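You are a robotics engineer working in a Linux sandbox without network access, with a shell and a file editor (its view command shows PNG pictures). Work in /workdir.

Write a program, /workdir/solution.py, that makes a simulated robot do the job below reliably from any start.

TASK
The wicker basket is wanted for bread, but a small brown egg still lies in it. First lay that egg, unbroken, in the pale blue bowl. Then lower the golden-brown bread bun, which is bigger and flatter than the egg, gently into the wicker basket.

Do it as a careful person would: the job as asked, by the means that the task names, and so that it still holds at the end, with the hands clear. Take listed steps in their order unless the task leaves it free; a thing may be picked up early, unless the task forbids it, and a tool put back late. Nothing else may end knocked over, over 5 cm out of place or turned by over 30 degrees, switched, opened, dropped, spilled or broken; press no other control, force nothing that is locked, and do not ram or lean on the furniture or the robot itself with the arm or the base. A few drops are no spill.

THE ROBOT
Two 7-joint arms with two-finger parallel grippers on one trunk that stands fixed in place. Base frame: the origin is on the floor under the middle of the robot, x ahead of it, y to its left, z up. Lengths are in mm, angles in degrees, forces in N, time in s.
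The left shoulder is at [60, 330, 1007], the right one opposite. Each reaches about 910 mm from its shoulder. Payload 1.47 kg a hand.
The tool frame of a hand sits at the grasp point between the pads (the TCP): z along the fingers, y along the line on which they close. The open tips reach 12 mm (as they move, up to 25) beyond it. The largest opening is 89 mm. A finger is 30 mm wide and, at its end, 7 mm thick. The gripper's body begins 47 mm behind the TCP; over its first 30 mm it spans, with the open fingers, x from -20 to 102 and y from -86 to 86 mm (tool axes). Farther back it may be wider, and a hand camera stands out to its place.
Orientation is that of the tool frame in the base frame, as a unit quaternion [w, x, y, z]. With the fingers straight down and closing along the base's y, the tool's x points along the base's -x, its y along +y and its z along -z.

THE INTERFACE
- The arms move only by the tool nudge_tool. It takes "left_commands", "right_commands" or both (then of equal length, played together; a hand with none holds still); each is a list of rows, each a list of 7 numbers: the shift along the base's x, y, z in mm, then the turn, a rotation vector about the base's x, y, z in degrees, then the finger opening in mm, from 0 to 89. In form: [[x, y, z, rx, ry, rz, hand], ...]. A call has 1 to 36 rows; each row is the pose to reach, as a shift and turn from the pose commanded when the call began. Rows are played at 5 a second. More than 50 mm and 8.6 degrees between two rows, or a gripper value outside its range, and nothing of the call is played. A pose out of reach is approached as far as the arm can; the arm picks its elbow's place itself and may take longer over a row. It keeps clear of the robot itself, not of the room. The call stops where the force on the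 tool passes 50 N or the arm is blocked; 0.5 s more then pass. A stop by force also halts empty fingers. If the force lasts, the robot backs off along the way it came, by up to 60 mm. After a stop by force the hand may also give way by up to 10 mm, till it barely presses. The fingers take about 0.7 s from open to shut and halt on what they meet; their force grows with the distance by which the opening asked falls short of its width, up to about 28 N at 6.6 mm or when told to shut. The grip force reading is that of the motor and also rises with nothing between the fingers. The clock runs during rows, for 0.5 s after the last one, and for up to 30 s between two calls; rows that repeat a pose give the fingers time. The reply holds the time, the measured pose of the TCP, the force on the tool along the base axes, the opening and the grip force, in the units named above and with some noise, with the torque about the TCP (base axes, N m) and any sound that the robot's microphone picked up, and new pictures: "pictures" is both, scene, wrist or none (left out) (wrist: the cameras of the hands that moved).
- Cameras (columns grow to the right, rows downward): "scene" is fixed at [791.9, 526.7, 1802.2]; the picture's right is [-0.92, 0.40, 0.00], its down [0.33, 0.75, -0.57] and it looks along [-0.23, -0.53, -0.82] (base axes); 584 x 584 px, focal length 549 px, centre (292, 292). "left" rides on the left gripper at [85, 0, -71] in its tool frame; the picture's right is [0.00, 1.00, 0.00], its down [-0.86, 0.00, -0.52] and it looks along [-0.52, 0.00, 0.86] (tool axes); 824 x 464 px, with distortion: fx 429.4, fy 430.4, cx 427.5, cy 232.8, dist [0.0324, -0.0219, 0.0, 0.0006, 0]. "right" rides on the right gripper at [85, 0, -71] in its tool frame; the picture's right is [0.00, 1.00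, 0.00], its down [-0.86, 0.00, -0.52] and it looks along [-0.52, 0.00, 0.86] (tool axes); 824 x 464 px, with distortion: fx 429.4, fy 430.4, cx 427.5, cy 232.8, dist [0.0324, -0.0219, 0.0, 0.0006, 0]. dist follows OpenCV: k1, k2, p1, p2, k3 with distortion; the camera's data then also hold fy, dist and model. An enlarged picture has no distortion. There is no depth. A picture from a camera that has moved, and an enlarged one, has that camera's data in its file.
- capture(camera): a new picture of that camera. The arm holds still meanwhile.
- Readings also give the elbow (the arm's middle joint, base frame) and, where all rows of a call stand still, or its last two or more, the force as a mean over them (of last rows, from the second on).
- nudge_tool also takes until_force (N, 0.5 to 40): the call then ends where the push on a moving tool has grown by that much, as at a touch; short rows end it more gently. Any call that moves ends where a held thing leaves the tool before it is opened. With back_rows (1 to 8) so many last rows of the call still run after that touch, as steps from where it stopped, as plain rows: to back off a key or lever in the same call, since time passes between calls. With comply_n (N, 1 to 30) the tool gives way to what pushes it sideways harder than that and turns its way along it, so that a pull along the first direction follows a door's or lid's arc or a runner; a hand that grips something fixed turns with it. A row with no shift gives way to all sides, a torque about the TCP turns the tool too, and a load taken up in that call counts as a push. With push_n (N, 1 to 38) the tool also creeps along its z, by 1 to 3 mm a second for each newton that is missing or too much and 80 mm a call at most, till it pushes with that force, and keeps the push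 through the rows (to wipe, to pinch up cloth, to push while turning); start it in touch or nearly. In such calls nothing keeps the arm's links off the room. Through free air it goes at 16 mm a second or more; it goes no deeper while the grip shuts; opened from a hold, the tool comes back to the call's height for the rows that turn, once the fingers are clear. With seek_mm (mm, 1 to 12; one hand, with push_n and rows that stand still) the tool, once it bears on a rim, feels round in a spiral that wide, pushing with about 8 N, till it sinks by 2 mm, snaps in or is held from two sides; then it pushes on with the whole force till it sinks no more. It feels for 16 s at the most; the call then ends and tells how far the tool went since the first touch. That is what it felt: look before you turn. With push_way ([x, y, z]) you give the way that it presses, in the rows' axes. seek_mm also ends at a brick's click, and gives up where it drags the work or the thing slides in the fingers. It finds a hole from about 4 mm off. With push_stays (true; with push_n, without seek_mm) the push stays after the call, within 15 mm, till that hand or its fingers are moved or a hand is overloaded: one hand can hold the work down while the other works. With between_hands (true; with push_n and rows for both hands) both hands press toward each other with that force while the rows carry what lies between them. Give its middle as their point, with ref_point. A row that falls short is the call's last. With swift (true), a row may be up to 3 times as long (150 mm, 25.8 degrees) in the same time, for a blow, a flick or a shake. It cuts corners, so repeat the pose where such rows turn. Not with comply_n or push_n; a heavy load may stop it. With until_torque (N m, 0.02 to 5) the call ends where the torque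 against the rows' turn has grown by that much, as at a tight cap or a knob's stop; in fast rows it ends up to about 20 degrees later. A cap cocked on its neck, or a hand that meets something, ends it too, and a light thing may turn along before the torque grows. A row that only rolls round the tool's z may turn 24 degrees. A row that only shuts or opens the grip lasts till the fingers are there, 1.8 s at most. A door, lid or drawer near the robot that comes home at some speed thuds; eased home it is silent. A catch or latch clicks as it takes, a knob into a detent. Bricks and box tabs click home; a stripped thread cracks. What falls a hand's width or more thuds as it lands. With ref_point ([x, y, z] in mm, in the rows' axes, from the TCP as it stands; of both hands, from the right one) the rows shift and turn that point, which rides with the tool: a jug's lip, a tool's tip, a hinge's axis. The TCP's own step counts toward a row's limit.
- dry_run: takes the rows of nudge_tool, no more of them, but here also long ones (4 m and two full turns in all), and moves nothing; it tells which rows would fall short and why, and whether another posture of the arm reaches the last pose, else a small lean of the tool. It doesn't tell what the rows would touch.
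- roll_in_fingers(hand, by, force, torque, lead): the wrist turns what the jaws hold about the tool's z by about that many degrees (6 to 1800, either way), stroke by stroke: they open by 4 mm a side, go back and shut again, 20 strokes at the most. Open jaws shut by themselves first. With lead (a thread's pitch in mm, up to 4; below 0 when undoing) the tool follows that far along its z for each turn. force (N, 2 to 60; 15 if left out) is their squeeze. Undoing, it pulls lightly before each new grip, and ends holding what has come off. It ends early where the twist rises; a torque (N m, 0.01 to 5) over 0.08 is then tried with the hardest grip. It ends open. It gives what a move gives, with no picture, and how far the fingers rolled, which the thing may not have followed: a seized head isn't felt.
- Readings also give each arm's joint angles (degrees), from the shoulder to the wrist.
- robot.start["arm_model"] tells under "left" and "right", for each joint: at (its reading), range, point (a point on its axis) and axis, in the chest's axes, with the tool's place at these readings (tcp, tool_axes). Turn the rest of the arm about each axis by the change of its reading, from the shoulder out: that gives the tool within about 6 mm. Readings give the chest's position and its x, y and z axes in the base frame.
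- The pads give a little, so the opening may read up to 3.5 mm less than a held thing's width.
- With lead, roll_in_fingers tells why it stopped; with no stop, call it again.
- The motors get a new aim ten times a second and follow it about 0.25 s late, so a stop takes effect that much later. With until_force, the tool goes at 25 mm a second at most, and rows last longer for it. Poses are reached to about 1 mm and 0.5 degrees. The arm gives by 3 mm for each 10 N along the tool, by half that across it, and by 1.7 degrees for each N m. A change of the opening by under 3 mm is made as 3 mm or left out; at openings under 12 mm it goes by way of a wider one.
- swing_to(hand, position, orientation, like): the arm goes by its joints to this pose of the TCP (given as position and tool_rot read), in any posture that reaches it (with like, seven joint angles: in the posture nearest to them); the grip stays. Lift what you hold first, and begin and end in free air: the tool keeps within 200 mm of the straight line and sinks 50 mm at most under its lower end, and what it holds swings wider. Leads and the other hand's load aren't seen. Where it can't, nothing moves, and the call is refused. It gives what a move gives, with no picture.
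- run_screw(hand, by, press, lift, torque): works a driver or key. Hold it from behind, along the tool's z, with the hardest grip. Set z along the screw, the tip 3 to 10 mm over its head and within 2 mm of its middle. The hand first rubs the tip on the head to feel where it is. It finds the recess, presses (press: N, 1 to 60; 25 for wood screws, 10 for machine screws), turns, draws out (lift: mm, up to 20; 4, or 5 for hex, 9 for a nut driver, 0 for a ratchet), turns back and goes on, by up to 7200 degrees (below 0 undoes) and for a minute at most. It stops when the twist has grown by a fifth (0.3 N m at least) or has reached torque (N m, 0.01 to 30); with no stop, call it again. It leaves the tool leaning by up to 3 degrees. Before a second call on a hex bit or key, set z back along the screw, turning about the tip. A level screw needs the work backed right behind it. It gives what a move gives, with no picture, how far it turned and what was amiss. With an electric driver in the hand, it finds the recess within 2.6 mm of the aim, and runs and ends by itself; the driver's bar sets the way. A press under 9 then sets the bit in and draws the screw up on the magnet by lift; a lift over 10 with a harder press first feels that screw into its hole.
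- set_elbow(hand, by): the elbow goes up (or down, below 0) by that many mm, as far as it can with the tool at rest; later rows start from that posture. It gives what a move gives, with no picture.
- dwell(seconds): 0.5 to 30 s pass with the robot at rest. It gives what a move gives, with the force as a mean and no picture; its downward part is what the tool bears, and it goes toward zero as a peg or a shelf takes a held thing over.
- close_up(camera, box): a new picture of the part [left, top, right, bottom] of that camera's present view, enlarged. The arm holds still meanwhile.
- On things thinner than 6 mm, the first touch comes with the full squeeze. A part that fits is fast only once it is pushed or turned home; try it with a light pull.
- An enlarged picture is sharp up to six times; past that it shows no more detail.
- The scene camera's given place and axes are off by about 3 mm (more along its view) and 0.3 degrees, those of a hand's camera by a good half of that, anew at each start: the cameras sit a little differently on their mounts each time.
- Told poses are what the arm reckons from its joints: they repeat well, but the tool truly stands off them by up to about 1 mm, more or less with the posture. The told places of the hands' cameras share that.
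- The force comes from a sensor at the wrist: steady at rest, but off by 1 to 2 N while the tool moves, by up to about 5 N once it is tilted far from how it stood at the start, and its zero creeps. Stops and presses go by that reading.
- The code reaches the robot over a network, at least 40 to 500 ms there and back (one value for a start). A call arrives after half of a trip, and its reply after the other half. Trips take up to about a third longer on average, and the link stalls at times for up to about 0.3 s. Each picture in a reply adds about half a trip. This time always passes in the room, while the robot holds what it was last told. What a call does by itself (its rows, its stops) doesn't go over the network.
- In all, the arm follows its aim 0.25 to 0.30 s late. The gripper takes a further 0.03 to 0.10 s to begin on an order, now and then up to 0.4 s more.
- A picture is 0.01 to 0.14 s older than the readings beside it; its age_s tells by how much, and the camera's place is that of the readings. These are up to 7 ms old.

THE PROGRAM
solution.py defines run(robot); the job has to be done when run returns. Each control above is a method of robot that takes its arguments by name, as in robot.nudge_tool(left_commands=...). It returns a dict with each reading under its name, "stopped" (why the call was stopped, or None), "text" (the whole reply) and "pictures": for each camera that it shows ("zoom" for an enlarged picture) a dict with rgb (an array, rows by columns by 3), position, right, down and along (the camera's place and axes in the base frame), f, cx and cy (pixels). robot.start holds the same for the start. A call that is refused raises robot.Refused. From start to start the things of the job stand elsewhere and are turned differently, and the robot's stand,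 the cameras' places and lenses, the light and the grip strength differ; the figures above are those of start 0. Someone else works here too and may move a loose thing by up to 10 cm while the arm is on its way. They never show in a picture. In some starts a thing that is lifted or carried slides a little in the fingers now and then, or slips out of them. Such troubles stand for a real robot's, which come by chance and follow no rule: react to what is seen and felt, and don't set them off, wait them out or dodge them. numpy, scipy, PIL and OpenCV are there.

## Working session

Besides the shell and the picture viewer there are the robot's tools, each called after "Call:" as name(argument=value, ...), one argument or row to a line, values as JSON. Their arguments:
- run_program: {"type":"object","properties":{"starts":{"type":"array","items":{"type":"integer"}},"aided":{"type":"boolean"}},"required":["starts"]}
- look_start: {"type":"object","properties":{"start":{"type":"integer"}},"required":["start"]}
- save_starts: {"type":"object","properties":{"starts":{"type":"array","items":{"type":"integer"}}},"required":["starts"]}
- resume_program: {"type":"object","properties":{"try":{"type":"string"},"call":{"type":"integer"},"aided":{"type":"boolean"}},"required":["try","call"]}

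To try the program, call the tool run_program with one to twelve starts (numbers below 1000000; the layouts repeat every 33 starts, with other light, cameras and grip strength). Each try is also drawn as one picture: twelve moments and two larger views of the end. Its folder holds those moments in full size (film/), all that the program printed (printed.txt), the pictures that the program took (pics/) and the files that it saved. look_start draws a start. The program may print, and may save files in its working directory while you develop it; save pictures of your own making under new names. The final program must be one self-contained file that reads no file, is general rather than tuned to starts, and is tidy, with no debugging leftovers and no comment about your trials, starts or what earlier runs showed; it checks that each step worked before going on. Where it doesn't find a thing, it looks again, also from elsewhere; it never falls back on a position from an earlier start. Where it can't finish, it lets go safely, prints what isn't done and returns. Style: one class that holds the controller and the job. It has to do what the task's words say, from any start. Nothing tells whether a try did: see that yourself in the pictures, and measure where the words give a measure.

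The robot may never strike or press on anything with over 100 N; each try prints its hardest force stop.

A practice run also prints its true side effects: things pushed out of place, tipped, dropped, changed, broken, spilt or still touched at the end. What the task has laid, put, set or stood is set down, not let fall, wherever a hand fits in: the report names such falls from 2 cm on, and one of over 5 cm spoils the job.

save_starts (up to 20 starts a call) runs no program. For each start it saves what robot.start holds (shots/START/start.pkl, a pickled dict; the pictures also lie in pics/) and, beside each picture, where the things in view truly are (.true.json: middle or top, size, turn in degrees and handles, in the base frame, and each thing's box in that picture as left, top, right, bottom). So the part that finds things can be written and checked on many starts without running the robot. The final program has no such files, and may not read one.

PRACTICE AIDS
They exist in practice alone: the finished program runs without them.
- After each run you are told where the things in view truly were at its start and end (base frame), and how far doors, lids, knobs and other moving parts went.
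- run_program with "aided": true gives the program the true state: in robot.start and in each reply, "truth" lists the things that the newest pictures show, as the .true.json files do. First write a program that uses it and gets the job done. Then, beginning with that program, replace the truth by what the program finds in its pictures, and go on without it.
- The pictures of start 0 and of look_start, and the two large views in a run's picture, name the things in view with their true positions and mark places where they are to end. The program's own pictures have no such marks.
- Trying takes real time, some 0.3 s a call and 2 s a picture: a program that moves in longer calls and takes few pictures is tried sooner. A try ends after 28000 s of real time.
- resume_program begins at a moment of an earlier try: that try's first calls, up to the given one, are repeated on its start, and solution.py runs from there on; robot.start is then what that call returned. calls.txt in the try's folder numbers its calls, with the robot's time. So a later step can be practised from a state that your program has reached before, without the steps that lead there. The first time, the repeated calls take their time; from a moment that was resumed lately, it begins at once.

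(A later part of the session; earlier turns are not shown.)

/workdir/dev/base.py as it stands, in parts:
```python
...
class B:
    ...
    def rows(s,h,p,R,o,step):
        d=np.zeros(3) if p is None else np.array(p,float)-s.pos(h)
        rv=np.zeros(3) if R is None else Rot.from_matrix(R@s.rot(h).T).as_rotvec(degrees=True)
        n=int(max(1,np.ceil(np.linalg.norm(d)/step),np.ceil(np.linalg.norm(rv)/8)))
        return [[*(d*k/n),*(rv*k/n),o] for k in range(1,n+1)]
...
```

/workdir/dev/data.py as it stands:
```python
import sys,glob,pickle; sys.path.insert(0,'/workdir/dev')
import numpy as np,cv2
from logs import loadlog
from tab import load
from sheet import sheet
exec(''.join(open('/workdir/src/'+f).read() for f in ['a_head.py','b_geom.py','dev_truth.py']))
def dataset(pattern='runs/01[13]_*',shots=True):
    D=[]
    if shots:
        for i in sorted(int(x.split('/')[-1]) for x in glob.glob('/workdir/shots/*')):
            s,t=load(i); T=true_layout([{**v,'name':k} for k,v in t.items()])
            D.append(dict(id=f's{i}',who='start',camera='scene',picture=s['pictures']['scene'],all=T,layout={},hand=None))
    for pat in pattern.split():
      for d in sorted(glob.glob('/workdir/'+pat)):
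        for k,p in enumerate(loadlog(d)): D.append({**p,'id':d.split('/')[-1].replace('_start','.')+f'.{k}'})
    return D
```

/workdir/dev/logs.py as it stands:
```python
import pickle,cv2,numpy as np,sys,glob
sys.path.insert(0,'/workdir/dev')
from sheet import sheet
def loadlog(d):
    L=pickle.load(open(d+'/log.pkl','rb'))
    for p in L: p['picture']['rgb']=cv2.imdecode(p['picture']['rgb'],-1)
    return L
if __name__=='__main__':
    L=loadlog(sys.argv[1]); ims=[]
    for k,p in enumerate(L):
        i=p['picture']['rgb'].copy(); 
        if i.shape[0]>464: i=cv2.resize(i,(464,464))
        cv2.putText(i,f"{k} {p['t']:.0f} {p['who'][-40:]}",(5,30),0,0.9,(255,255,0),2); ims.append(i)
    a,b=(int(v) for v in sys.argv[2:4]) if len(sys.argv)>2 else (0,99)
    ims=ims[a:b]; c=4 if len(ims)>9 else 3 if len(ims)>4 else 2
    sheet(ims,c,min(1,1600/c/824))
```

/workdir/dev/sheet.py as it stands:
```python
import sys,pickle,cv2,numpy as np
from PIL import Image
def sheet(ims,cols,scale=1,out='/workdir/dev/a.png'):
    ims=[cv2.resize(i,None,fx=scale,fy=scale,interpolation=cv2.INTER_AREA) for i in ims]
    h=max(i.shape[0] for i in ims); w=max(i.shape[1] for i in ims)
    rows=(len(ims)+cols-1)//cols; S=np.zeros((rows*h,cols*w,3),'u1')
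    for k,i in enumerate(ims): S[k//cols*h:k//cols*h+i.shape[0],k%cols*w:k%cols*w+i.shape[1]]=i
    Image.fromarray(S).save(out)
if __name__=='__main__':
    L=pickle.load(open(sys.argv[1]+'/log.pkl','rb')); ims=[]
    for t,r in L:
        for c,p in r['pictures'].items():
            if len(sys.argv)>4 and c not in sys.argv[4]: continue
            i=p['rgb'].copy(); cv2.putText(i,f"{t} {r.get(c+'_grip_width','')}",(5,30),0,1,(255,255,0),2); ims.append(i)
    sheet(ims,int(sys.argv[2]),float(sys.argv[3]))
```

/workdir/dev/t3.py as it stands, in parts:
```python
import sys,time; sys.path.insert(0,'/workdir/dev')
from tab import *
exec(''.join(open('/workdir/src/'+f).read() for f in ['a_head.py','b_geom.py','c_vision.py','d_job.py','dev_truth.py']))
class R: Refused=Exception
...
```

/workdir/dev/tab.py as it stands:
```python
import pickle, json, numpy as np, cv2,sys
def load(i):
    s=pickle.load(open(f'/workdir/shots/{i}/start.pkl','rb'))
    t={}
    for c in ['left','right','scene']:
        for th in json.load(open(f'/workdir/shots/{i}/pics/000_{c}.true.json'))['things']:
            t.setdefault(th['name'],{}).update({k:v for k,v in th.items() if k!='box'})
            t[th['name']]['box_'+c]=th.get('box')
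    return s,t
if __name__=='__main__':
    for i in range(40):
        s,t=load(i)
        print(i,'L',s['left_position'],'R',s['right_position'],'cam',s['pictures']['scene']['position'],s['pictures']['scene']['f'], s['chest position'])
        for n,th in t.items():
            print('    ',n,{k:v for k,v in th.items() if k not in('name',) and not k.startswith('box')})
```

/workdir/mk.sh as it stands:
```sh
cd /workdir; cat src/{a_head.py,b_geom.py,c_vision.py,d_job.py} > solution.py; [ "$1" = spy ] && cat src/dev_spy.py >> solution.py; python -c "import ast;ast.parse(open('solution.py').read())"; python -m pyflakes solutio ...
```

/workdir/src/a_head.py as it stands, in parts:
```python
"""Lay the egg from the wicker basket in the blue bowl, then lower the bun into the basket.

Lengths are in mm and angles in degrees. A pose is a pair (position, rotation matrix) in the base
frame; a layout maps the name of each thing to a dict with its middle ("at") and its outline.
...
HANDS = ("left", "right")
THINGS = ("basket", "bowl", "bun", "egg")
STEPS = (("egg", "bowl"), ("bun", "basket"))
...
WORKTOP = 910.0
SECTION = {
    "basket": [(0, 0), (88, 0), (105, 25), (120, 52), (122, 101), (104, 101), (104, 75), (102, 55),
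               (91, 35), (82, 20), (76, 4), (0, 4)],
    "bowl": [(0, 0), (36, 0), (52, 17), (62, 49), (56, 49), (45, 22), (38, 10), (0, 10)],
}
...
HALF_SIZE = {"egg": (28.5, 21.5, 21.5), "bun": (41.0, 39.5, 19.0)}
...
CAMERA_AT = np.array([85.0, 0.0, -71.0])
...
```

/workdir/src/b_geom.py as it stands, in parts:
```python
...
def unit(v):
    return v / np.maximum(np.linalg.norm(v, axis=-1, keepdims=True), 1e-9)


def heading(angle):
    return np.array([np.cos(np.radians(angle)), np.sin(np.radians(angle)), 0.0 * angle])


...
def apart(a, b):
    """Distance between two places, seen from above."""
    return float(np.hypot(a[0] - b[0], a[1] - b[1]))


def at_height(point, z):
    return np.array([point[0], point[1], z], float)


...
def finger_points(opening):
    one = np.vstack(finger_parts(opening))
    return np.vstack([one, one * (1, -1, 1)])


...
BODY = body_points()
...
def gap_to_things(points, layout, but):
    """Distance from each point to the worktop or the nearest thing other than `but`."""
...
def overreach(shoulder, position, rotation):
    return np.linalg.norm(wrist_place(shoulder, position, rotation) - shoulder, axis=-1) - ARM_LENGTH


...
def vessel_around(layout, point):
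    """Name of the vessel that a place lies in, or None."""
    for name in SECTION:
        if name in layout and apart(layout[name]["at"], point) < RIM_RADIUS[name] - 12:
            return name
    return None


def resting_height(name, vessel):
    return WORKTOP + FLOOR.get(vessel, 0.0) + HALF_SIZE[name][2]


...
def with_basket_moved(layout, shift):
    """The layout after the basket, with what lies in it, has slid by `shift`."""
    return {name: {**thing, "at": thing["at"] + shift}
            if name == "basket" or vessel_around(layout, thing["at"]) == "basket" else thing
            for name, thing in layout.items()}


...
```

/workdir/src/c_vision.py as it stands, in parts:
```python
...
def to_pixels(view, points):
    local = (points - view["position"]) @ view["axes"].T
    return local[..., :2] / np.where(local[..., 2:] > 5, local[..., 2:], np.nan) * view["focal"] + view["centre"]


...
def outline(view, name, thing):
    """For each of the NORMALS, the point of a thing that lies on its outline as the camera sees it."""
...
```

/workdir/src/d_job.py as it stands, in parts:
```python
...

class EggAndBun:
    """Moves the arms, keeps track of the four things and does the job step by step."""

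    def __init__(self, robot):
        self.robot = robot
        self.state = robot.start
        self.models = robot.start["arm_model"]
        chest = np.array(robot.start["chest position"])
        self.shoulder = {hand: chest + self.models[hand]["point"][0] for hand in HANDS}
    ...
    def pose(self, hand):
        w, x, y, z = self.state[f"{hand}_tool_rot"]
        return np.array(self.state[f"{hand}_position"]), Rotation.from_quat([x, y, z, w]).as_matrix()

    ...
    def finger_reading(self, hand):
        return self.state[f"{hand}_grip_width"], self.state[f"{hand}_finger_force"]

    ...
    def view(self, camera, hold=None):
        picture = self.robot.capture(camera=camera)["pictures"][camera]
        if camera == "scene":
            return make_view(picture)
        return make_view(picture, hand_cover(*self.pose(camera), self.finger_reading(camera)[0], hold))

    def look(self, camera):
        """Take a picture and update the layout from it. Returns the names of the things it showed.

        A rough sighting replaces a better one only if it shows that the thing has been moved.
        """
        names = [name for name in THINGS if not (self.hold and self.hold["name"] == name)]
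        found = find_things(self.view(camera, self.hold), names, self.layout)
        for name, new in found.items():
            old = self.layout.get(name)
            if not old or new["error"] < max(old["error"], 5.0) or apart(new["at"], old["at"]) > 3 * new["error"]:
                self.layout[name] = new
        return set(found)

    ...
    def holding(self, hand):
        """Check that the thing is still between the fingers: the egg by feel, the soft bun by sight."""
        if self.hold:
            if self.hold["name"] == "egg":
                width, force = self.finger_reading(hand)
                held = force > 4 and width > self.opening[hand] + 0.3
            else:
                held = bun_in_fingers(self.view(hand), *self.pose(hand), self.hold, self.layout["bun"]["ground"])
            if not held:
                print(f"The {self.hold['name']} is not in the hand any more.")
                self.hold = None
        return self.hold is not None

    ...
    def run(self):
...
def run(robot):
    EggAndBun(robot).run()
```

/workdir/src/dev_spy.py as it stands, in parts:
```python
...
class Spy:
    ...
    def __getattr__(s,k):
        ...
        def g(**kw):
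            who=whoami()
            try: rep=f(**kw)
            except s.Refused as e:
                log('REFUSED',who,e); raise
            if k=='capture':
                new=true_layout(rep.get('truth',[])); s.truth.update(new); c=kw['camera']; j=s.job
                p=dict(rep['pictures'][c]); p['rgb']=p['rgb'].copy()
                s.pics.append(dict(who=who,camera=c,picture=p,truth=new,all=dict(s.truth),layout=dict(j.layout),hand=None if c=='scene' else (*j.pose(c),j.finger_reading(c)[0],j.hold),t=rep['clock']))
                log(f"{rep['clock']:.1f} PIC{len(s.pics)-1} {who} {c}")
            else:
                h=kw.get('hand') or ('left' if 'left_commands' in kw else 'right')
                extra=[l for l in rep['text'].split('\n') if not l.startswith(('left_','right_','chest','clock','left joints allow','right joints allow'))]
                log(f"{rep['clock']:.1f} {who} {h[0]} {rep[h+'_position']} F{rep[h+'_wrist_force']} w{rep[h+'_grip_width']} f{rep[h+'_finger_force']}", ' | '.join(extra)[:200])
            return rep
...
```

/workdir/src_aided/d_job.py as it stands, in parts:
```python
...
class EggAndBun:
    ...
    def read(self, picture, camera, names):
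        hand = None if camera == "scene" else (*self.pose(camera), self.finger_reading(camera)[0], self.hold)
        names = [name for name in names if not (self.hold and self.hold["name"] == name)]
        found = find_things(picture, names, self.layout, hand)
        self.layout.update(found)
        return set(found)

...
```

```bash
cd /workdir; sed -i "s/t=rep\['clock'\]))/t=j.state['clock']))/; s/log(f\"{rep\['clock'\]:.1f} PIC/log(f\"{j.state['clock']:.1f} PIC/" src/dev_spy.py; bash mk.sh spy
cat > dev/mock.py <<'E'
"""Kinematic stand-in for the robot, with true sightings, to exercise the job's logic offline."""
import sys,os,copy,traceback,io,contextlib; sys.path.insert(0,'/workdir/dev')
from tab import load
import numpy as np
G={}
exec(''.join(open('/workdir/src/'+f).read() for f in ['a_head.py','b_geom.py','c_vision.py','d_job.py']),G)
globals().update({k:v for k,v in G.items() if not k.startswith('__') and k!='run'})
class Mock:
    class Refused(Exception): pass
    def __init__(s,i,seed,move=None,slip=None,blind=0):
        st,t=load(i); s.start=st; s.st={k:copy.deepcopy(v) for k,v in st.items() if k!='pictures'}; s.st['text']=''; s.rng=np.random.default_rng(seed)
        N={'wicker basket':'basket','blue bowl':'bowl','egg':'egg','bun':'bun'}
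        s.T={N[k]:dict(at=np.array(v['centre'],float),turn=v.get('yaw',0)+90,half=HALF_SIZE.get(N[k],(0,0))[:2]) for k,v in t.items() if k in N}
        s.T['basket']['at']+=(6,-4,0); s.home=s.T['basket']['at'].copy()
        s.P={h:np.array(st[h+'_position']) for h in HANDS}; s.R={h:Rotation.from_quat(np.roll(st[h+'_tool_rot'],-1)).as_matrix() for h in HANDS}
        s.held=None; s.n=0; s.move=move; s.slip=slip; s.notes=[]; s.blind=blind
    def reply(s,stopped=None):
        for h in HANDS: s.st[h+'_position']=s.P[h].tolist(); s.st[h+'_tool_rot']=np.roll(Rotation.from_matrix(s.R[h]).as_quat(),1).tolist()
        s.st['stopped']=stopped; s.n+=1; s.st['clock']=float(s.n)
        if s.n>1500: raise SystemError('endless')
        return copy.deepcopy(s.st)
    def settle(s,n):
        t=s.T[n]; v=vessel_around(s.T,t['at'])
        if v:
            d=(t['at']-s.T[v]['at'])*(1,1,0); lim={'bowl':8,'basket':58 if n=='egg' else 42}[v]
            if np.linalg.norm(d)>lim: t['at']=s.T[v]['at']+unit(d)*lim
        z=resting_height(n,v); fall=t['at'][2]-z; t['at']=at_height(t['at'],z); return fall
    def disturb(s,h):
        if not s.move: return
        n,dist=s.move
        if (s.held and s.held[1]==n) or np.linalg.norm(s.P[h]-s.T[n]['at'])>dist: return
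        if n in SECTION and dist<200 and n=='bowl' and not s.held: return
        rad=dict(basket=125,bowl=63,bun=42,egg=29)
        for _ in range(300):
            d=s.rng.uniform(30,100)*heading(s.rng.uniform(0,360)); p=s.T[n]['at']+d
            if n=='egg':
                if apart(p,s.T['basket']['at'])<58: s.T[n]['at']=p; s.T[n]['turn']=s.rng.uniform(0,180); break
                continue
            inside=[m for m in HALF_SIZE if vessel_around(s.T,s.T[m]['at'])==n and not(s.held and s.held[1]==m)]
            if p[0]-rad[n]<495 or p[1]-rad[n]<-480 or p[1]+rad[n]>440: continue
            if any(apart(p,t['at'])<rad[n]+rad[m]+10 for m,t in s.T.items() if m!=n and m not in inside and not(s.held and s.held[1]==m) and not(m in HALF_SIZE and vessel_around(s.T,t['at']))): continue
            for m in [n]+inside: s.T[m]['at']=s.T[m]['at']+d
            if n=='basket': s.home=s.home+d
            break
        s.notes.append(f'moved {n} to {s.T[n]["at"][:2].round()}'); s.move=None
    def swing_to(s,hand,position,orientation,like):
        assert not s.held,'swing with load'
        s.P[hand]=np.array(position); s.R[hand]=Rotation.from_quat(np.roll(orientation,-1)).as_matrix(); s.disturb(hand); return s.reply()
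    def nudge_tool(s,left_commands=None,right_commands=None,until_force=None):
        h='left' if left_commands else 'right'; rows=np.array(left_commands or right_commands); assert len(rows)<=36 and np.isfinite(rows).all()
        full=np.vstack([np.zeros(6),rows[:,:6]]); assert np.linalg.norm(np.diff(full[:,:3],axis=0),axis=1).max()<=50
        r=Rotation.from_rotvec(full[:,3:],degrees=True)
        if np.degrees((r[1:]*r[:-1].inv()).magnitude()).max()>8.6: raise s.Refused('turn too large')
        P0,R0=s.P[h],s.R[h]
        for row in rows:
            P=P0+row[:3]; R=Rotation.from_rotvec(row[3:6],degrees=True).as_matrix()@R0; o=row[6]
            if overreach(s.sh[h],P,R)>6: s.notes.append('short'); return s.reply()
            s.P[h],s.R[h]=P,R; w,f=o,0
            if s.held:
                _,n,off=s.held
                if n=='basket':
                    if o>30: s.held=None
                    else:
                        s.T=with_basket_moved(s.T,(P+off-s.T[n]['at'])*(1,1,0)); w,f=18,20
                else:
                    s.T[n]['at']=P+R@off; z=resting_height(n,vessel_around(s.T,s.T[n]['at']))
                    if o>dict(egg=45,bun=80)[n]:
                        s.held=None; fall=s.settle(n)
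                        if fall>8: s.notes.append(f'FALL {n} {fall:.0f}')
                    elif s.slip and s.slip[0]==n and s.T[n]['at'][2]>z+s.slip[1]:
                        s.held=None; s.slip=None; s.T[n]['at']=s.T[n]['at']+s.rng.uniform(0,40)*heading(s.rng.uniform(0,360)); s.T[n]['turn']=s.rng.uniform(0,180); s.settle(n); s.notes.append(f'slipped {n} {(s.T[n]["at"]-s.T["basket"]["at"])[:2].round()}')
                        s.st[h+'_grip_width']=o; s.st[h+'_finger_force']=0; return s.reply('left')
                    else:
                        if n=='egg': w,f=42.4,19
                        if until_force and n=='egg' and s.T[n]['at'][2]<z-1: return s.reply('force')
            else:
                for n,lim in (('egg',41),('bun',72)):
                    if lim-12<o<lim and np.linalg.norm(s.T[n]['at']-P)<32: s.held=(h,n,R.T@(s.T[n]['at']-P)); w,f=(42.4,19) if n=='egg' else (o,1)
                if o<15 and abs(apart(P,s.T['basket']['at'])-113)<14 and P[2]<WORKTOP+105: s.held=(h,'basket',s.T['basket']['at']-P); w,f=18,20
            s.st[h+'_grip_width']=w; s.st[h+'_finger_force']=f
            g=gap_to_things(P+np.vstack([BODY,finger_points(w)])@R.T,{k:s.T[k] for k in SECTION},None).min()
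            if g<-3 and not(s.held and s.held[1]=='basket') and w>30:
                s.notes.append(f'touch{"" if until_force else " UNGUARDED"}')
                if until_force: return s.reply('force')
        s.disturb(h)
        return s.reply()
    def capture(s,camera):
        if camera=='scene': p=s.start['pictures']['scene']; p={k:v for k,v in p.items() if k!='rgb'}; p['size']=(584,584)
        else:
            P,R=s.P[camera],s.R[camera]; p=dict(position=P+R@CAMERA_AT,right=R@[0,1,0],down=R@[-.855,0,-.518],along=R@[-.518,0,.855],f=430,cx=412,cy=232,size=(824,464))
        return {'pictures':{camera:{**p,'mock':s}}}
def mv(p,cover=()): return dict(position=np.array(p['position']),axes=np.array([p[a] for a in('right','down','along')]),focal=np.array([p['f']]*2),centre=np.array([p['cx'],p['cy']]),size=p['size'],mock=p['mock'])
def ft(v,names,layout):
    m=v['mock']; out={}
    for n in names:
        px=to_pixels(v,outline(v,n,m.T[n])); share=((px>0)&(px<v['size'])).all(1).mean(); scene=v['size'][0]==584
        if m.rng.random()<m.blind: continue
        if share>(.3 if n in layout and apart(layout[n]['at'],m.T[n]['at'])<15 else .65):
            e=6.5 if scene else 3.5 if share>.6 else 7
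            out[n]={**m.T[n],'at':m.T[n]['at']+np.r_[m.rng.normal(0,e/3,2),0],'error':e,'ground':0,'score':share}
    return out
G['make_view']=mv; G['find_things']=ft; G['bun_in_fingers']=lambda v,*a: bool(v['mock'].held)
def trial(i,seed,**kw):
    m=Mock(i,seed,**kw); j=G['EggAndBun'](m); m.sh=j.shoulder; o=io.StringIO()
    try:
        with contextlib.redirect_stdout(o): j.run()
    except Exception: return False,traceback.format_exc()[-900:]
    ok=all(vessel_around(m.T,m.T[n]['at'])==v for n,v in STEPS) and not m.held and not any('FALL' in x or 'UNG' in x for x in m.notes) and apart(m.home,m.T['basket']['at'])<45 and o.getvalue().count('Done')==2
    return ok,f"calls {m.n} basket off {apart(m.home,m.T['basket']['at']):.0f} {list(dict.fromkeys(m.notes))} "+('' if ok else o.getvalue().replace('\n',' '))
if __name__=='__main__':
    mode=sys.argv[1]; a,b=(int(x) for x in sys.argv[2:4]); fails=0
    for k in range(a,b):
        rng=np.random.default_rng(k); kw={}
        if mode in THINGS: kw['move']=(mode,rng.choice([130,180,250,400]))
        if mode=='slip': kw['slip']=(rng.choice(['egg','bun']),rng.choice([5,20,60,115]))
        if mode=='blind': kw['blind']=.3
        ok,t=trial(k%33,k,**kw); fails+=not ok
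        if not ok or len(sys.argv)>4: print(k,k%33,kw,ok,t,flush=True)
    print(mode,'fails',fails,'of',b-a)
E
cd dev; time python mock.py none 0 8 v
```

```text
0 0 {} True calls 39 basket off 0 [] 
1 1 {} True calls 39 basket off 0 [] 
2 2 {} True calls 39 basket off 0 [] 
3 3 {} True calls 37 basket off 0 [] 
4 4 {} True calls 39 basket off 0 [] 
5 5 {} True calls 39 basket off 0 [] 
6 6 {} True calls 39 basket off 0 [] 
7 7 {} True calls 58 basket off 2 [] 
none fails 0 of 8
real	0m14.287s
user	0m13.400s
sys	0m1.071s
```

Call:
run_program(
  starts=[132,133,136,139,144,146,150,151,152,160,162,164],
)

```text
start 132: the program ran to its end; ended at 121 s after 58 calls; force stops 0; side effects: none; picture: runs/015_start132/film.png
truly, at the start (base frame, mm): egg middle [661.0, 46.0, 935.0], turned -86.0 degrees; blue bowl middle [706.0, -309.0, 935.0], turned 153.0 degrees; bun middle [788.0, 275.0, 928.0]; wicker basket middle [668.0, 20.0, 960.0], turned 180.0 degrees
truly, at the end (base frame, mm): egg middle [699.0, -315.0, 941.0], turned -88.0 degrees; blue bowl middle [706.0, -309.0, 935.0], turned 153.0 degrees; bun middle [669.0, 17.0, 934.0]; wicker basket middle [668.0, 20.0, 960.0], turned 180.0 degrees
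Done: the egg lies in the bowl.
Done: the bun lies in the basket.

start 133: the program ran to its end; ended at 124 s after 60 calls; force stops 0; side effects: none; picture: runs/015_start133/film.png
truly, at the start (base frame, mm): egg middle [629.0, -50.0, 935.0], turned -94.0 degrees; blue bowl middle [688.0, -326.0, 935.0], turned -89.0 degrees; bun middle [610.0, 174.0, 928.0]; wicker basket middle [637.0, -80.0, 960.0], turned 180.0 degrees
truly, at the end (base frame, mm): egg middle [686.0, -330.0, 941.0], turned -83.0 degrees; blue bowl middle [688.0, -326.0, 935.0], turned -89.0 degrees; bun middle [637.0, -89.0, 934.0]; wicker basket middle [637.0, -80.0, 960.0], turned 180.0 degrees
Done: the egg lies in the bowl.
Done: the bun lies in the basket.

start 136: the program ran to its end; ended at 184 s after 95 calls; force stops 0; side effects: none; picture: runs/015_start136/film.png
truly, at the start (base frame, mm): egg middle [690.0, 108.0, 935.0], turned -83.0 degrees; blue bowl middle [681.0, -243.0, 935.0], turned -88.0 degrees; bun middle [565.0, 338.0, 928.0]; wicker basket middle [700.0, 80.0, 960.0], turned 180.0 degrees
truly, at the end (base frame, mm): egg middle [674.0, -246.0, 941.0], turned -94.0 degrees; blue bowl middle [681.0, -243.0, 935.0], turned -88.0 degrees; bun middle [707.0, 72.0, 934.0]; wicker basket middle [700.0, 80.0, 960.0], turned 180.0 degrees
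truly, parts that move: tap spout turns from 0 (shut) to 60 (open) degrees: 0 at the start, 0 to 0 on the way, 0 at the end
Done: the egg lies in the bowl.
Done: the bun lies in the basket.

start 139: the program ran to its end; ended at 238 s after 104 calls; force stops 0; side effects: none; picture: runs/015_start139/film.png
truly, at the start (base frame, mm): egg middle [835.0, 48.0, 935.0], turned -83.0 degrees; blue bowl middle [756.0, -305.0, 935.0], turned 126.0 degrees; bun middle [631.0, 117.0, 928.0]; wicker basket middle [845.0, 20.0, 960.0], turned 180.0 degrees
truly, at the end (base frame, mm): egg middle [754.0, -309.0, 941.0], turned -82.0 degrees; blue bowl middle [756.0, -305.0, 935.0], turned 126.0 degrees; bun middle [859.0, 5.0, 934.0]; wicker basket middle [855.0, 8.0, 960.0], turned 169.0 degrees
Done: the egg lies in the bowl.
Done: the bun lies in the basket.

start 144: the program ran to its end; ended at 129 s after 59 calls; force stops 0; side effects: none; picture: runs/015_start144/film.png
truly, at the start (base frame, mm): egg middle [690.0, -96.0, 935.0], turned -83.0 degrees; blue bowl middle [876.0, -340.0, 935.0], turned 112.0 degrees; bun middle [759.0, 233.0, 928.0]; wicker basket middle [700.0, -124.0, 960.0], turned 180.0 degrees
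truly, at the end (base frame, mm): egg middle [882.0, -341.0, 941.0], turned -108.0 degrees; blue bowl middle [876.0, -340.0, 935.0], turned 112.0 degrees; bun middle [705.0, -133.0, 934.0]; wicker basket middle [700.0, -124.0, 960.0], turned 180.0 degrees
Done: the egg lies in the bowl.
Done: the bun lies in the basket.

start 146: the program ran to its end; ended at 139 s after 56 calls; force stops 0; side effects: none; picture: runs/015_start146/film.png
truly, at the start (base frame, mm): egg middle [690.0, -145.0, 935.0], turned -83.0 degrees; blue bowl middle [701.0, -383.0, 935.0], turned -101.0 degrees; bun middle [829.0, 106.0, 928.0]; wicker basket middle [700.0, -173.0, 960.0], turned -180.0 degrees
truly, at the end (base frame, mm): egg middle [692.0, -382.0, 941.0], turned -123.0 degrees; blue bowl middle [701.0, -383.0, 935.0], turned -101.0 degrees; bun middle [690.0, -175.0, 934.0]; wicker basket middle [700.0, -173.0, 960.0], turned -180.0 degrees
Done: the egg lies in the bowl.
Done: the bun lies in the basket.

start 150: the program ran to its end; ended at 119 s after 56 calls; force stops 0; side effects: none; picture: runs/015_start150/film.png
truly, at the start (base frame, mm): egg middle [690.0, 156.0, 935.0], turned -83.0 degrees; blue bowl middle [695.0, -123.0, 935.0], turned 24.0 degrees; bun middle [641.0, 320.0, 928.0]; wicker basket middle [700.0, 128.0, 960.0], turned 180.0 degrees
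truly, at the end (base frame, mm): egg middle [691.0, -127.0, 941.0], turned -117.0 degrees; blue bowl middle [695.0, -123.0, 935.0], turned 24.0 degrees; bun middle [702.0, 126.0, 934.0]; wicker basket middle [700.0, 128.0, 960.0], turned 180.0 degrees
Done: the egg lies in the bowl.
Done: the bun lies in the basket.

start 151: the program ran to its end; ended at 212 s after 100 calls; force stops 0; side effects: none; picture: runs/015_start151/film.png
truly, at the start (base frame, mm): egg middle [806.0, -52.0, 935.0], turned -83.0 degrees; blue bowl middle [782.0, -380.0, 935.0], turned 162.0 degrees; bun middle [787.0, 208.0, 928.0]; wicker basket middle [816.0, -80.0, 960.0], turned 180.0 degrees
truly, at the end (base frame, mm): egg middle [776.0, -386.0, 941.0], turned -81.0 degrees; blue bowl middle [782.0, -380.0, 935.0], turned 162.0 degrees; bun middle [825.0, -84.0, 934.0]; wicker basket middle [818.0, -83.0, 960.0], turned 171.0 degrees
Done: the egg lies in the bowl.
Done: the bun lies in the basket.

start 152: the program ran to its end; ended at 228 s after 99 calls; force stops 0; side effects: none; picture: runs/015_start152/film.png
truly, at the start (base frame, mm): egg middle [791.0, -52.0, 935.0], turned -83.0 degrees; blue bowl middle [681.0, -330.0, 935.0], turned 85.0 degrees; bun middle [907.0, 170.0, 928.0]; wicker basket middle [801.0, -80.0, 960.0], turned 180.0 degrees
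truly, at the end (base frame, mm): egg middle [674.0, -337.0, 941.0], turned -70.0 degrees; blue bowl middle [681.0, -330.0, 935.0], turned 85.0 degrees; bun middle [799.0, -80.0, 934.0]; wicker basket middle [803.0, -81.0, 960.0], turned 172.0 degrees
Done: the egg lies in the bowl.
Done: the bun lies in the basket.

start 160: the program ran to its end; ended at 183 s after 83 calls; force stops 0; side effects: none; picture: runs/015_start160/film.png
truly, at the start (base frame, mm): egg middle [826.0, 48.0, 935.0], turned -83.0 degrees; blue bowl middle [819.0, -223.0, 935.0], turned -161.0 degrees; bun middle [869.0, 341.0, 928.0]; wicker basket middle [836.0, 20.0, 960.0], turned -180.0 degrees
truly, at the end (base frame, mm): egg middle [817.0, -224.0, 941.0], turned -92.0 degrees; blue bowl middle [819.0, -223.0, 935.0], turned -161.0 degrees; bun middle [840.0, 12.0, 934.0]; wicker basket middle [843.0, 13.0, 960.0], turned 170.0 degrees
truly, parts that move: tap spout turns from 0 (shut) to 60 (open) degrees: 0 at the start, 0 to 0 on the way, 0 at the end
Done: the egg lies in the bowl.
Done: the bun lies in the basket.

start 162: the program ran to its end; ended at 139 s after 59 calls; force stops 0; side effects: none; picture: runs/015_start162/film.png
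truly, at the start (base frame, mm): egg middle [740.0, 32.0, 935.0], turned -83.0 degrees; blue bowl middle [734.0, -218.0, 935.0], turned 0.0 degrees; bun middle [858.0, 228.0, 928.0]; wicker basket middle [750.0, 4.0, 960.0], turned -180.0 degrees
truly, at the end (base frame, mm): egg middle [728.0, -228.0, 941.0], turned -73.0 degrees; blue bowl middle [734.0, -218.0, 935.0], turned 0.0 degrees; bun middle [747.0, 1.0, 934.0]; wicker basket middle [750.0, 4.0, 960.0], turned -180.0 degrees
Done: the egg lies in the bowl.
Done: the bun lies in the basket.

start 164: the program ran to its end; ended at 114 s after 56 calls; force stops 0; side effects: none; picture: runs/015_start164/film.png
truly, at the start (base frame, mm): egg middle [690.0, -168.0, 935.0], turned -83.0 degrees; blue bowl middle [740.0, -415.0, 935.0], turned -161.0 degrees; bun middle [824.0, 88.0, 928.0]; wicker basket middle [700.0, -196.0, 960.0], turned 180.0 degrees
truly, at the end (base frame, mm): egg middle [736.0, -419.0, 941.0], turned -107.0 degrees; blue bowl middle [740.0, -415.0, 935.0], turned -161.0 degrees; bun middle [697.0, -203.0, 934.0]; wicker basket middle [700.0, -196.0, 960.0], turned -180.0 degrees
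Done: the egg lies in the bowl.
Done: the bun lies in the basket.
```

```bash
cd /workdir/dev; export OMP_NUM_THREADS=1; (for m in basket egg slip; do python mock.py $m 0 50; done > /tmp/m1.txt 2>&1 &  for m in bowl bun blind; do python mock.py $m 0 50; done > /tmp/m2.txt 2>&1; wait); cat /tmp/m1.txt /tmp/m2.txt | sed 's/np.int64//g; s/np.str_//g' | cut -c1-260
```

```text
1 1 {'move': ('basket', (180))} False calls 28 basket off 0 ['moved basket to [734. -61.]'] Stopping: can't get the egg into the bowl. Not done: the egg was not seen to lie in the bowl. Not done: the bun was not seen to lie in the basket. 
7 7 {'move': ('basket', (400))} False calls 70 basket off 0 ['moved basket to [924.  11.]'] Stopping: can't get the egg into the bowl. Not done: the egg was not seen to lie in the bowl. Not done: the bun was not seen to lie in the basket. 
18 18 {'move': ('basket', (400))} False calls 47 basket off 0 ['moved basket to [778.  64.]', 'touch', 'touch UNGUARDED'] Done: the egg lies in the bowl. Done: the bun lies in the basket. 
basket fails 3 of 50
2 2 {'move': ('egg', (400))} False calls 27 basket off 0 ['moved egg to [ 661. -143.]'] Stopping: can't get the egg into the bowl. Not done: the egg was not seen to lie in the bowl. Not done: the bun was not seen to lie in the basket. 
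7 7 {'move': ('egg', (400))} False calls 69 basket off 0 ['moved egg to [803.  45.]'] Stopping: can't get the egg into the bowl. Not done: the egg was not seen to lie in the bowl. Not done: the bun was not seen to lie in the basket. 
8 8 {'move': ('egg', (250))} False calls 28 basket off 0 ['moved egg to [605. -69.]'] Stopping: can't get the egg into the bowl. Not done: the egg was not seen to lie in the bowl. Not done: the bun was not seen to lie in the basket. 
10 10 {'move': ('egg', (400))} False calls 27 basket off 0 ['moved egg to [ 691. -139.]'] Stopping: can't get the egg into the bowl. Not done: the egg was not seen to lie in the bowl. Not done: the bun was not seen to lie in the basket. 
17 17 {'move': ('egg', (250))} False calls 28 basket off 0 ['moved egg to [802. -41.]'] Stopping: can't get the egg into the bowl. Not done: the egg was not seen to lie in the bowl. Not done: the bun was not seen to lie in the basket. 
34 1 {'move': ('egg', (130))} False calls 35 basket off 0 ['moved egg to [669. -40.]', 'touch'] Stopping: can't get the egg into the bowl. Not done: the egg was not seen to lie in the bowl. Not done: the bun was not seen to lie in the basket. 
35 2 {'move': ('egg', (130))} False calls 30 basket off 0 ['moved egg to [ 664. -119.]'] Stopping: can't get the egg into the bowl. Not done: the egg was not seen to lie in the bowl. Not done: the bun was not seen to lie in the basket. 
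39 6 {'move': ('egg', (400))} False calls 75 basket off 0 ['moved egg to [810. -12.]', 'touch'] Stopping: can't get the egg into the bowl. Not done: the egg was not seen to lie in the bowl. Not done: the bun was not seen to lie in the basket. 
egg fails 8 of 50
1 1 {'slip': (('egg'), (60))} False calls 41 basket off 0 ['slipped egg [-5. 52.]', 'touch'] The egg is not in the hand any more. Stopping: can't get the egg into the bowl. Not done: the egg was not seen to lie in the bowl. Not done: the bun was not seen to li
24 24 {'slip': (('egg'), (20))} False calls 75 basket off 0 ['slipped egg [-17.  55.]', 'touch'] The egg is not in the hand any more. Stopping: can't get the egg into the bowl. Not done: the egg was not seen to lie in the bowl. Not done: the bun was not seen t
30 30 {'slip': (('egg'), (5))} False calls 75 basket off 0 ['slipped egg [-37.  45.]'] Stopping: can't get the egg into the bowl. Not done: the egg was not seen to lie in the bowl. Not done: the bun was not seen to lie in the basket. 
36 3 {'slip': (('egg'), (5))} False calls 37 basket off 0 ['slipped egg [-32.  31.]'] Stopping: can't get the egg into the bowl. Not done: the egg was not seen to lie in the bowl. Not done: the bun was not seen to lie in the basket. 
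slip fails 4 of 50
bowl fails 0 of 50
14 14 {'move': ('bun', (130))} False calls 24 basket off 0 [] Stopping: turn too large. Done: the egg lies in the bowl. Not done: the bun was not seen to lie in the basket. 
20 20 {'move': ('bun', (400))} False calls 113 basket off 30 ['moved bun to [975. 224.]'] Stopping: can't get the bun into the basket. Done: the egg lies in the bowl. Not done: the bun was not seen to lie in the basket. 
bun fails 2 of 50
11 11 {'blind': 0.3} False calls 20 basket off 0 [] Stopping: can't find the bowl. Not done: the egg was not seen to lie in the bowl. Not done: the bun was not seen to lie in the basket. 
16 16 {'blind': 0.3} False calls 54 basket off 0 [] Stopping: can't find the bun. Done: the egg lies in the bowl. Not done: the bun was not seen to lie in the basket. 
19 19 {'blind': 0.3} False calls 27 basket off 0 [] Stopping: can't find the bowl. Not done: the egg was not seen to lie in the bowl. Not done: the bun was not seen to lie in the basket. 
35 2 {'blind': 0.3} False calls 32 basket off 0 [] Stopping: can't find the bowl. Not done: the egg was not seen to lie in the bowl. Not done: the bun was not seen to lie in the basket. 
blind fails 4 of 50
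```

```bash
cd /workdir/runs; cat 015_start136/log.txt | cut -c1-170; grep -c MOVED 015_*/log.txt
```

```text
0.0 PIC0 look scene
       basket 703,84 s0.97 e6 | bowl 682,-238 s1.00 e5 | egg 692,114 s1.00 e6 t11
0.0 PIC1 locate>places_to_search>look scene
       basket 703,85 s0.97 e6 | bowl 682,-238 s1.00 e5 | egg 692,114 s1.00 e6 t16
4.2 locate>inspect>travel>park>swing r [340.0, -379.7, 1219.9] F[0.2, -0.1, 0.2] w88.9 f0.1 
7.9 locate>inspect>travel>swing l [619.4, 116.5, 1228.7] F[0.0, -0.3, -0.5] w88.9 f0.1 
9.2 locate>inspect>travel l [661.4, 100.5, 1229.7] F[0.1, -0.2, -0.3] w88.9 f0.1 
9.2 PIC2 locate>inspect>look left
       basket 704,75 s0.84 e4 | bowl 678,-249 s0.49 e5 | egg 690,107 s1.00 e4 t11
12.3 locate>inspect>travel>park>swing l [341.7, 379.5, 1220.4] F[0.3, -0.3, -0.2] w88.9 f0.0 
14.6 locate>inspect>travel>swing r [592.7, -253.0, 1229.9] F[0.4, -0.3, 0.4] w88.9 f0.0 
17.0 locate>inspect>travel r [638.7, -243.6, 1152.4] F[0.5, -0.3, 0.4] w88.9 f0.1 
17.0 PIC3 locate>inspect>look right
       basket 703,81 s0.28 e12 | bowl 684,-240 s1.00 e3
19.7 locate>inspect>travel r [738.9, -156.8, 1241.3] F[0.3, -0.1, 0.5] w88.9 f0.0 
19.7 PIC4 locate>inspect>look right
       basket 706,86 s0.54 e5 | bowl 683,-242 s0.68 e4 | egg 693,113 s0.97 e4 t18
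22.8 locate>inspect>travel>park>swing r [341.2, -379.0, 1219.8] F[0.7, -0.1, 0.4] w88.9 f0.0 
25.0 locate>inspect>travel>swing l [695.3, 168.7, 1228.6] F[0.1, 0.0, -0.2] w88.9 f0.1 
27.5 locate>inspect>travel l [737.1, 158.9, 1242.5] F[0.3, -0.2, 0.0] w88.9 f0.1 
27.5 PIC5 locate>inspect>look left
       basket 703,73 s0.63 e5 | bowl 675,-248 s0.21 e9 | egg 689,107 s0.97 e4 t9
30.0 locate>inspect>travel>park>swing l [340.5, 379.3, 1219.2] F[-0.1, -0.5, -0.1] w88.9 f0.1 
31.6 locate>inspect>travel>swing r [537.2, -159.1, 1227.9] F[0.3, -0.5, 0.5] w88.9 f0.1 
33.8 locate>inspect>travel r [577.4, -146.0, 1259.8] F[0.4, -0.3, 0.6] w88.9 f0.1 
33.8 PIC6 locate>inspect>look right
       basket 702,82 s0.51 e6 | bowl 685,-241 s1.00 e4 | egg 695,114 s0.78 e5 t15
36.5 locate>inspect>travel>park>swing r [340.9, -379.1, 1220.0] F[0.6, -0.2, 0.4] w88.9 f0.1 
38.8 locate>inspect>travel>swing l [564.3, 130.6, 1229.7] F[0.1, -0.1, -0.2] w88.9 f0.1 
40.8 locate>inspect>travel l [607.6, 113.3, 1346.9] F[0.1, 0.0, -0.3] w88.9 f0.2 
40.8 PIC7 locate>inspect>look left
       basket 705,73 s0.97 e5 | bowl 679,-248 s0.79 e5 | egg 690,107 s1.00 e5 t11
43.9 locate>inspect>travel>park>swing l [341.3, 379.3, 1220.4] F[0.0, 0.0, -0.5] w88.9 f0.1 
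46.7 locate>inspect>travel>swing r [700.6, -387.5, 1230.2] F[0.5, -0.6, 0.2] w88.9 f0.0 
48.9 locate>inspect>travel r [747.0, -390.6, 1244.9] F[0.9, -0.5, 0.5] w88.9 f0.1 
48.9 PIC8 locate>inspect>look right
       basket 701,81 s0.21 e17 | bowl 683,-239 s0.43 e5
51.5 locate>inspect>travel r [576.5, -393.8, 1256.9] F[0.9, -0.7, 0.4] w88.9 f0.0 
51.5 PIC9 locate>inspect>look right
       basket 702,82 s0.19 e17 | bowl 686,-239 s1.00 e4
53.4 locate>inspect>travel>park>swing r [340.2, -379.5, 1219.4] F[0.7, -0.4, 0.3] w88.9 f0.1 
56.1 locate>inspect>travel>swing l [701.3, 387.1, 1228.8] F[0.0, -0.2, 0.0] w88.9 f0.2 
58.4 locate>inspect>travel l [746.7, 390.8, 1245.6] F[-0.1, -0.1, 0.3] w88.9 f0.1 
58.4 PIC10 locate>inspect>look left
       basket 701,78 s0.18 e17 | egg 687,107 s0.65 e5 t-8
61.0 locate>inspect>travel l [575.9, 394.3, 1258.8] F[0.1, -0.2, 0.1] w88.9 f0.1 
61.0 PIC11 locate>inspect>look left
       basket 696,80 s0.43 e8 | bun 564,337 s0.89 e4 | egg 689,105 s0.97 e5 t4
63.4 locate>inspect>travel l [519.9, 335.3, 1147.6] F[0.1, -0.1, -0.1] w88.9 f0.1 
63.4 PIC12 locate>inspect>look left
       basket 696,80 s0.21 e15 | bun 565,337 s0.87 e3 | egg 685,105 s0.24 e8 t-29
65.7 locate>inspect>travel>park>swing l [340.5, 379.7, 1220.0] F[0.2, -0.2, -0.3] w88.9 f0.1 
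67.4 locate>inspect>travel>swing r [597.3, -250.8, 1227.9] F[0.4, -0.6, 0.5] w88.9 f0.0 
69.0 locate>inspect>travel r [641.2, -245.7, 1154.4] F[0.7, -0.4, 0.4] w88.9 f0.2 
69.0 PIC13 locate>inspect>look right
       basket 704,80 s0.28 e12 | bowl 684,-240 s1.00 e3
72.6 locate>inspect>travel r [646.5, 38.5, 1224.9] F[0.5, -0.3, 0.7] w88.9 f0.1 
72.6 PIC14 locate>inspect>look right
       basket 706,80 s0.87 e4 | bowl 682,-243 s0.42 e6 | bun 566,343 s0.44 e5 | egg 693,112 s1.00 e4 t12
75.8 take>approach>hover>travel r [699.6, 83.6, 1070.5] F[0.4, -0.3, 0.7] w58.1 f0.1 
75.8 PIC15 take>approach>look right
       basket 710,87 s0.19 e15 | bun 566,343 s0.36 e4 | egg 693,111 s1.00 e3 t14
80.5 take>approach r [695.3, 97.9, 994.7] F[0.2, -0.2, 0.7] w58.1 f0.1 
80.5 PIC16 take>approach>look right
       egg 693,110 s1.00 e2 t12
84.4 take r [692.7, 106.4, 949.9] F[0.1, -0.1, 0.6] w58.1 f0.0 
85.9 take>set_fingers r [692.7, 106.4, 949.9] F[0.1, -0.2, 0.6] w48.8 f0.2 
87.1 take>set_fingers r [692.7, 106.4, 949.9] F[0.0, -0.2, 0.7] w44.9 f0.0 
88.4 take>set_fingers r [692.7, 106.3, 949.9] F[0.2, -0.4, 0.7] w42.1 f0.2 
89.8 take>set_fingers r [692.7, 106.4, 950.0] F[0.2, -0.4, 0.8] w42.1 f17.3 
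92.1 take r [693.4, 103.3, 965.3] F[0.3, -0.1, -0.2] w42.1 f17.5 
95.1 take>rise r [699.6, 82.0, 1070.4] F[0.3, -0.4, 0.1] w42.1 f17.1 
100.5 set_down>approach>hover>travel r [684.9, -241.3, 1071.4] F[0.0, -0.3, -0.5] w41.3 f15.8 
100.5 PIC17 set_down>approach>look right
       bowl 682,-240 s0.57 e3
104.8 set_down>approach r [683.9, -240.5, 1001.3] F[0.5, -0.2, -0.1] w41.3 f16.0 
104.8 PIC18 set_down>approach>look right
       bowl 681,-241 s0.53 e3
107.6 set_down>lower_to_rest r [682.6, -241.7, 971.9] F[0.4, -0.2, -0.3] w41.3 f15.5 
112.5 set_down>lower_to_rest r [682.9, -241.6, 957.9] F[0.4, -0.2, 0.5] w41.3 f15.7 stopped in row 21 (right hand): the force on the tool changed by as much as was asked;
113.9 set_down>let_go>set_fingers r [682.9, -241.7, 957.9] F[0.0, -0.4, 0.2] w51.5 f0.1 
117.2 set_down>let_go>rise r [682.6, -242.4, 1070.0] F[0.6, -0.4, 0.2] w51.5 f0.1 
119.2 locate>inspect>travel r [636.8, -246.9, 1153.4] F[0.4, -0.4, 0.4] w51.5 f0.2 
119.2 PIC19 locate>inspect>look right
       basket 703,81 s0.26 e12 | bowl 683,-240 s0.46 e4 | egg 677,-243 s0.95 e3 t1
122.4 locate>inspect>travel>park>swing r [341.2, -378.8, 1219.9] F[0.3, -0.5, 0.3] w51.5 f0.0 
124.9 locate>inspect>travel>swing l [622.8, 113.3, 1229.9] F[0.0, -0.2, 0.0] w88.9 f0.1 
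127.0 locate>inspect>travel l [664.0, 94.4, 1229.7] F[0.2, -0.1, -0.2] w88.9 f0.1 
127.0 PIC20 locate>inspect>look left
       basket 704,76 s0.84 e4 | bowl 677,-249 s0.50 e5 | egg 671,-251 s0.69 e5 t3
130.7 locate>inspect>travel l [520.9, 341.1, 1147.3] F[0.4, -0.3, -0.3] w88.9 f0.0 
130.7 PIC21 locate>inspect>look left
       basket 696,79 s0.22 e14 | bun 565,336 s0.92 e3
133.8 take>approach>hover>travel l [564.7, 335.0, 1068.5] F[-0.4, -0.4, -0.3] w88.9 f0.0 
133.8 PIC22 take>approach>look left
       bun 565,337 s0.69 e3
139.2 take>approach l [564.4, 335.6, 977.1] F[0.4, 0.1, 0.2] w88.9 f0.0 
139.2 PIC23 take>approach>look left
       bun 565,337 s0.67 e2
142.9 take l [563.9, 335.3, 932.3] F[-0.1, -0.2, -0.3] w88.9 f0.1 
144.4 take>set_fingers l [563.9, 335.4, 932.4] F[-0.1, -0.2, -0.1] w80.0 f0.1 
145.8 take>set_fingers l [563.9, 335.4, 932.5] F[0.0, -0.1, 0.0] w68.2 f0.0 
145.8 PIC24 take>holding left
148.1 take l [564.1, 335.9, 947.3] F[0.1, -0.1, -0.8] w67.9 f0.7 
151.3 take>rise l [564.3, 336.1, 1069.3] F[-0.1, 0.1, -0.7] w67.9 f0.4 
151.3 PIC25 take>holding left
156.5 set_down>approach>hover>travel l [701.8, 74.9, 1129.1] F[0.1, -0.2, -0.7] w67.9 f0.4 
156.5 PIC26 set_down>approach>holding left
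156.5 PIC27 set_down>approach>look left
       basket 708,75 s0.38 e5
165.2 set_down>lower_to_rest l [702.4, 74.9, 980.4] F[-0.1, -0.1, -0.7] w67.9 f0.4 
168.3 set_down>lower_to_rest l [702.2, 75.2, 956.2] F[-0.1, -0.3, -0.6] w67.9 f0.3 
173.9 set_down>lower_to_rest l [702.5, 75.1, 938.4] F[0.3, -0.1, 0.3] w68.2 f1.4 
175.4 set_down>let_go>set_fingers l [702.3, 75.2, 937.9] F[-0.1, -0.1, -0.2] w88.1 f0.1 
178.8 set_down>let_go>rise l [702.1, 74.8, 1069.0] F[0.0, -0.4, -0.2] w88.1 f0.0 
181.1 locate>inspect>travel l [662.0, 91.2, 1228.7] F[0.0, 0.1, -0.3] w88.1 f0.1 
181.1 PIC28 locate>inspect>look left
       basket 703,75 s0.89 e4 | bowl 677,-249 s0.49 e5 | bun 706,72 s0.84 e4 | egg 671,-251 s0.75 e5 t-2
183.6 withdraw>park>swing l [340.2, 380.2, 1219.8] F[0.2, -0.4, -0.1] w88.5 f0.1 
183.6 PIC29 look scene
       basket 703,85 s0.97 e6 | bowl 681,-237 s0.46 e5 | bun 707,78 s0.52 e6 | egg 675,-241 s1.00 e5 t1
183.6 PIC30 look scene
       basket 703,85 s0.97 e6 | bowl 681,-237 s0.48 e5 | bun 707,78 s0.50 e6 | egg 675,-241 s1.00 e5 t1
015_start132/log.txt:0
015_start133/log.txt:0
015_start136/log.txt:0
015_start139/log.txt:5
015_start144/log.txt:0
015_start146/log.txt:1
015_start150/log.txt:0
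015_start151/log.txt:0
015_start152/log.txt:1
015_start160/log.txt:2
015_start162/log.txt:1
015_start164/log.txt:1
```

```bash
cd /workdir/runs; grep -B1 MOVED 015_*/log.txt | cut -c1-220; cd ../dev; python - <<'E'
from data import *
ims=[]
for d,k in (('136',0),('136',29),('139',0)):
    ims.append(loadlog('/workdir/runs/015_start'+d)[k]['picture']['rgb'])
sheet(ims,3,.9)
E
```

```text
015_start139/log.txt-64.0 PIC9 slide_basket>locate>inspect>look right
015_start139/log.txt:       basket 764,-51 s0.57 e5 | bowl 758,-303 s0.97 e4 | bun 634,118 s0.67 e4 | egg 762,-11 s1.00 e4 t5 MOVED19
--
015_start139/log.txt-130.3 PIC19 take>approach>look right
015_start139/log.txt:       basket 754,-44 s0.21 e12 MOVED12 | bun 631,120 s1.00 e3
--
015_start139/log.txt-135.8 PIC20 take>approach>look right
015_start139/log.txt:       bun 631,121 s1.00 e2 | egg 512,115 s0.47 e3 t40 MOVED487
--
015_start139/log.txt-143.2 PIC21 locate>inspect>look right
015_start139/log.txt:       basket 764,-51 s0.77 e4 | bowl 758,-303 s0.65 e5 | bun 634,118 s0.50 e4 | egg 756,-305 s0.60 e5 t-7 MOVED486
--
015_start139/log.txt-233.7 PIC32 return_basket>slide_basket>locate>inspect>look left
015_start139/log.txt:       basket 860,4 s0.61 e5 MOVED17 | bowl 753,-307 s0.46 e6 | bun 858,7 s1.00 e4 MOVED16 | egg 752,-311 s0.48 e5 t21
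--
015_start146/log.txt-134.4 PIC16 locate>inspect>look right
015_start146/log.txt:       basket 701,-172 s0.97 e4 | bowl 700,-379 s0.67 e4 | bun 689,-171 s1.00 e4 MOVED14 | egg 692,-379 s0.86 e4 t-36
--
015_start152/log.txt-223.7 PIC27 return_basket>slide_basket>locate>inspect>look right
015_start152/log.txt:       basket 810,-86 s0.65 e5 MOVED13 | bowl 678,-335 s0.39 e6 | bun 798,-82 s0.87 e4 | egg 673,-340 s0.48 e5 t24
--
015_start160/log.txt-41.0 PIC4 slide_basket>locate>inspect>look right
015_start160/log.txt:       basket 741,7 s0.49 e5 | bowl 817,-221 s0.95 e4 | egg 737,44 s1.00 e4 t2 MOVED17
--
015_start160/log.txt-179.8 PIC23 return_basket>slide_basket>locate>inspect>look left
015_start160/log.txt:       basket 847,8 s0.60 e5 MOVED13 | bowl 818,-222 s0.82 e4 | bun 840,12 s1.00 e4 | egg 817,-222 s1.00 e4 t-7
--
015_start162/log.txt-18.7 PIC3 take>approach>look right
015_start162/log.txt:       basket 747,9 s0.16 e6 MOVED14 | bun 857,225 s0.41 e4 | egg 739,30 s1.00 e3 t13
--
015_start164/log.txt-14.9 PIC3 take>approach>look right
015_start164/log.txt:       basket 696,-190 s0.19 e6 MOVED15 | egg 693,-170 s1.00 e3 t11
```

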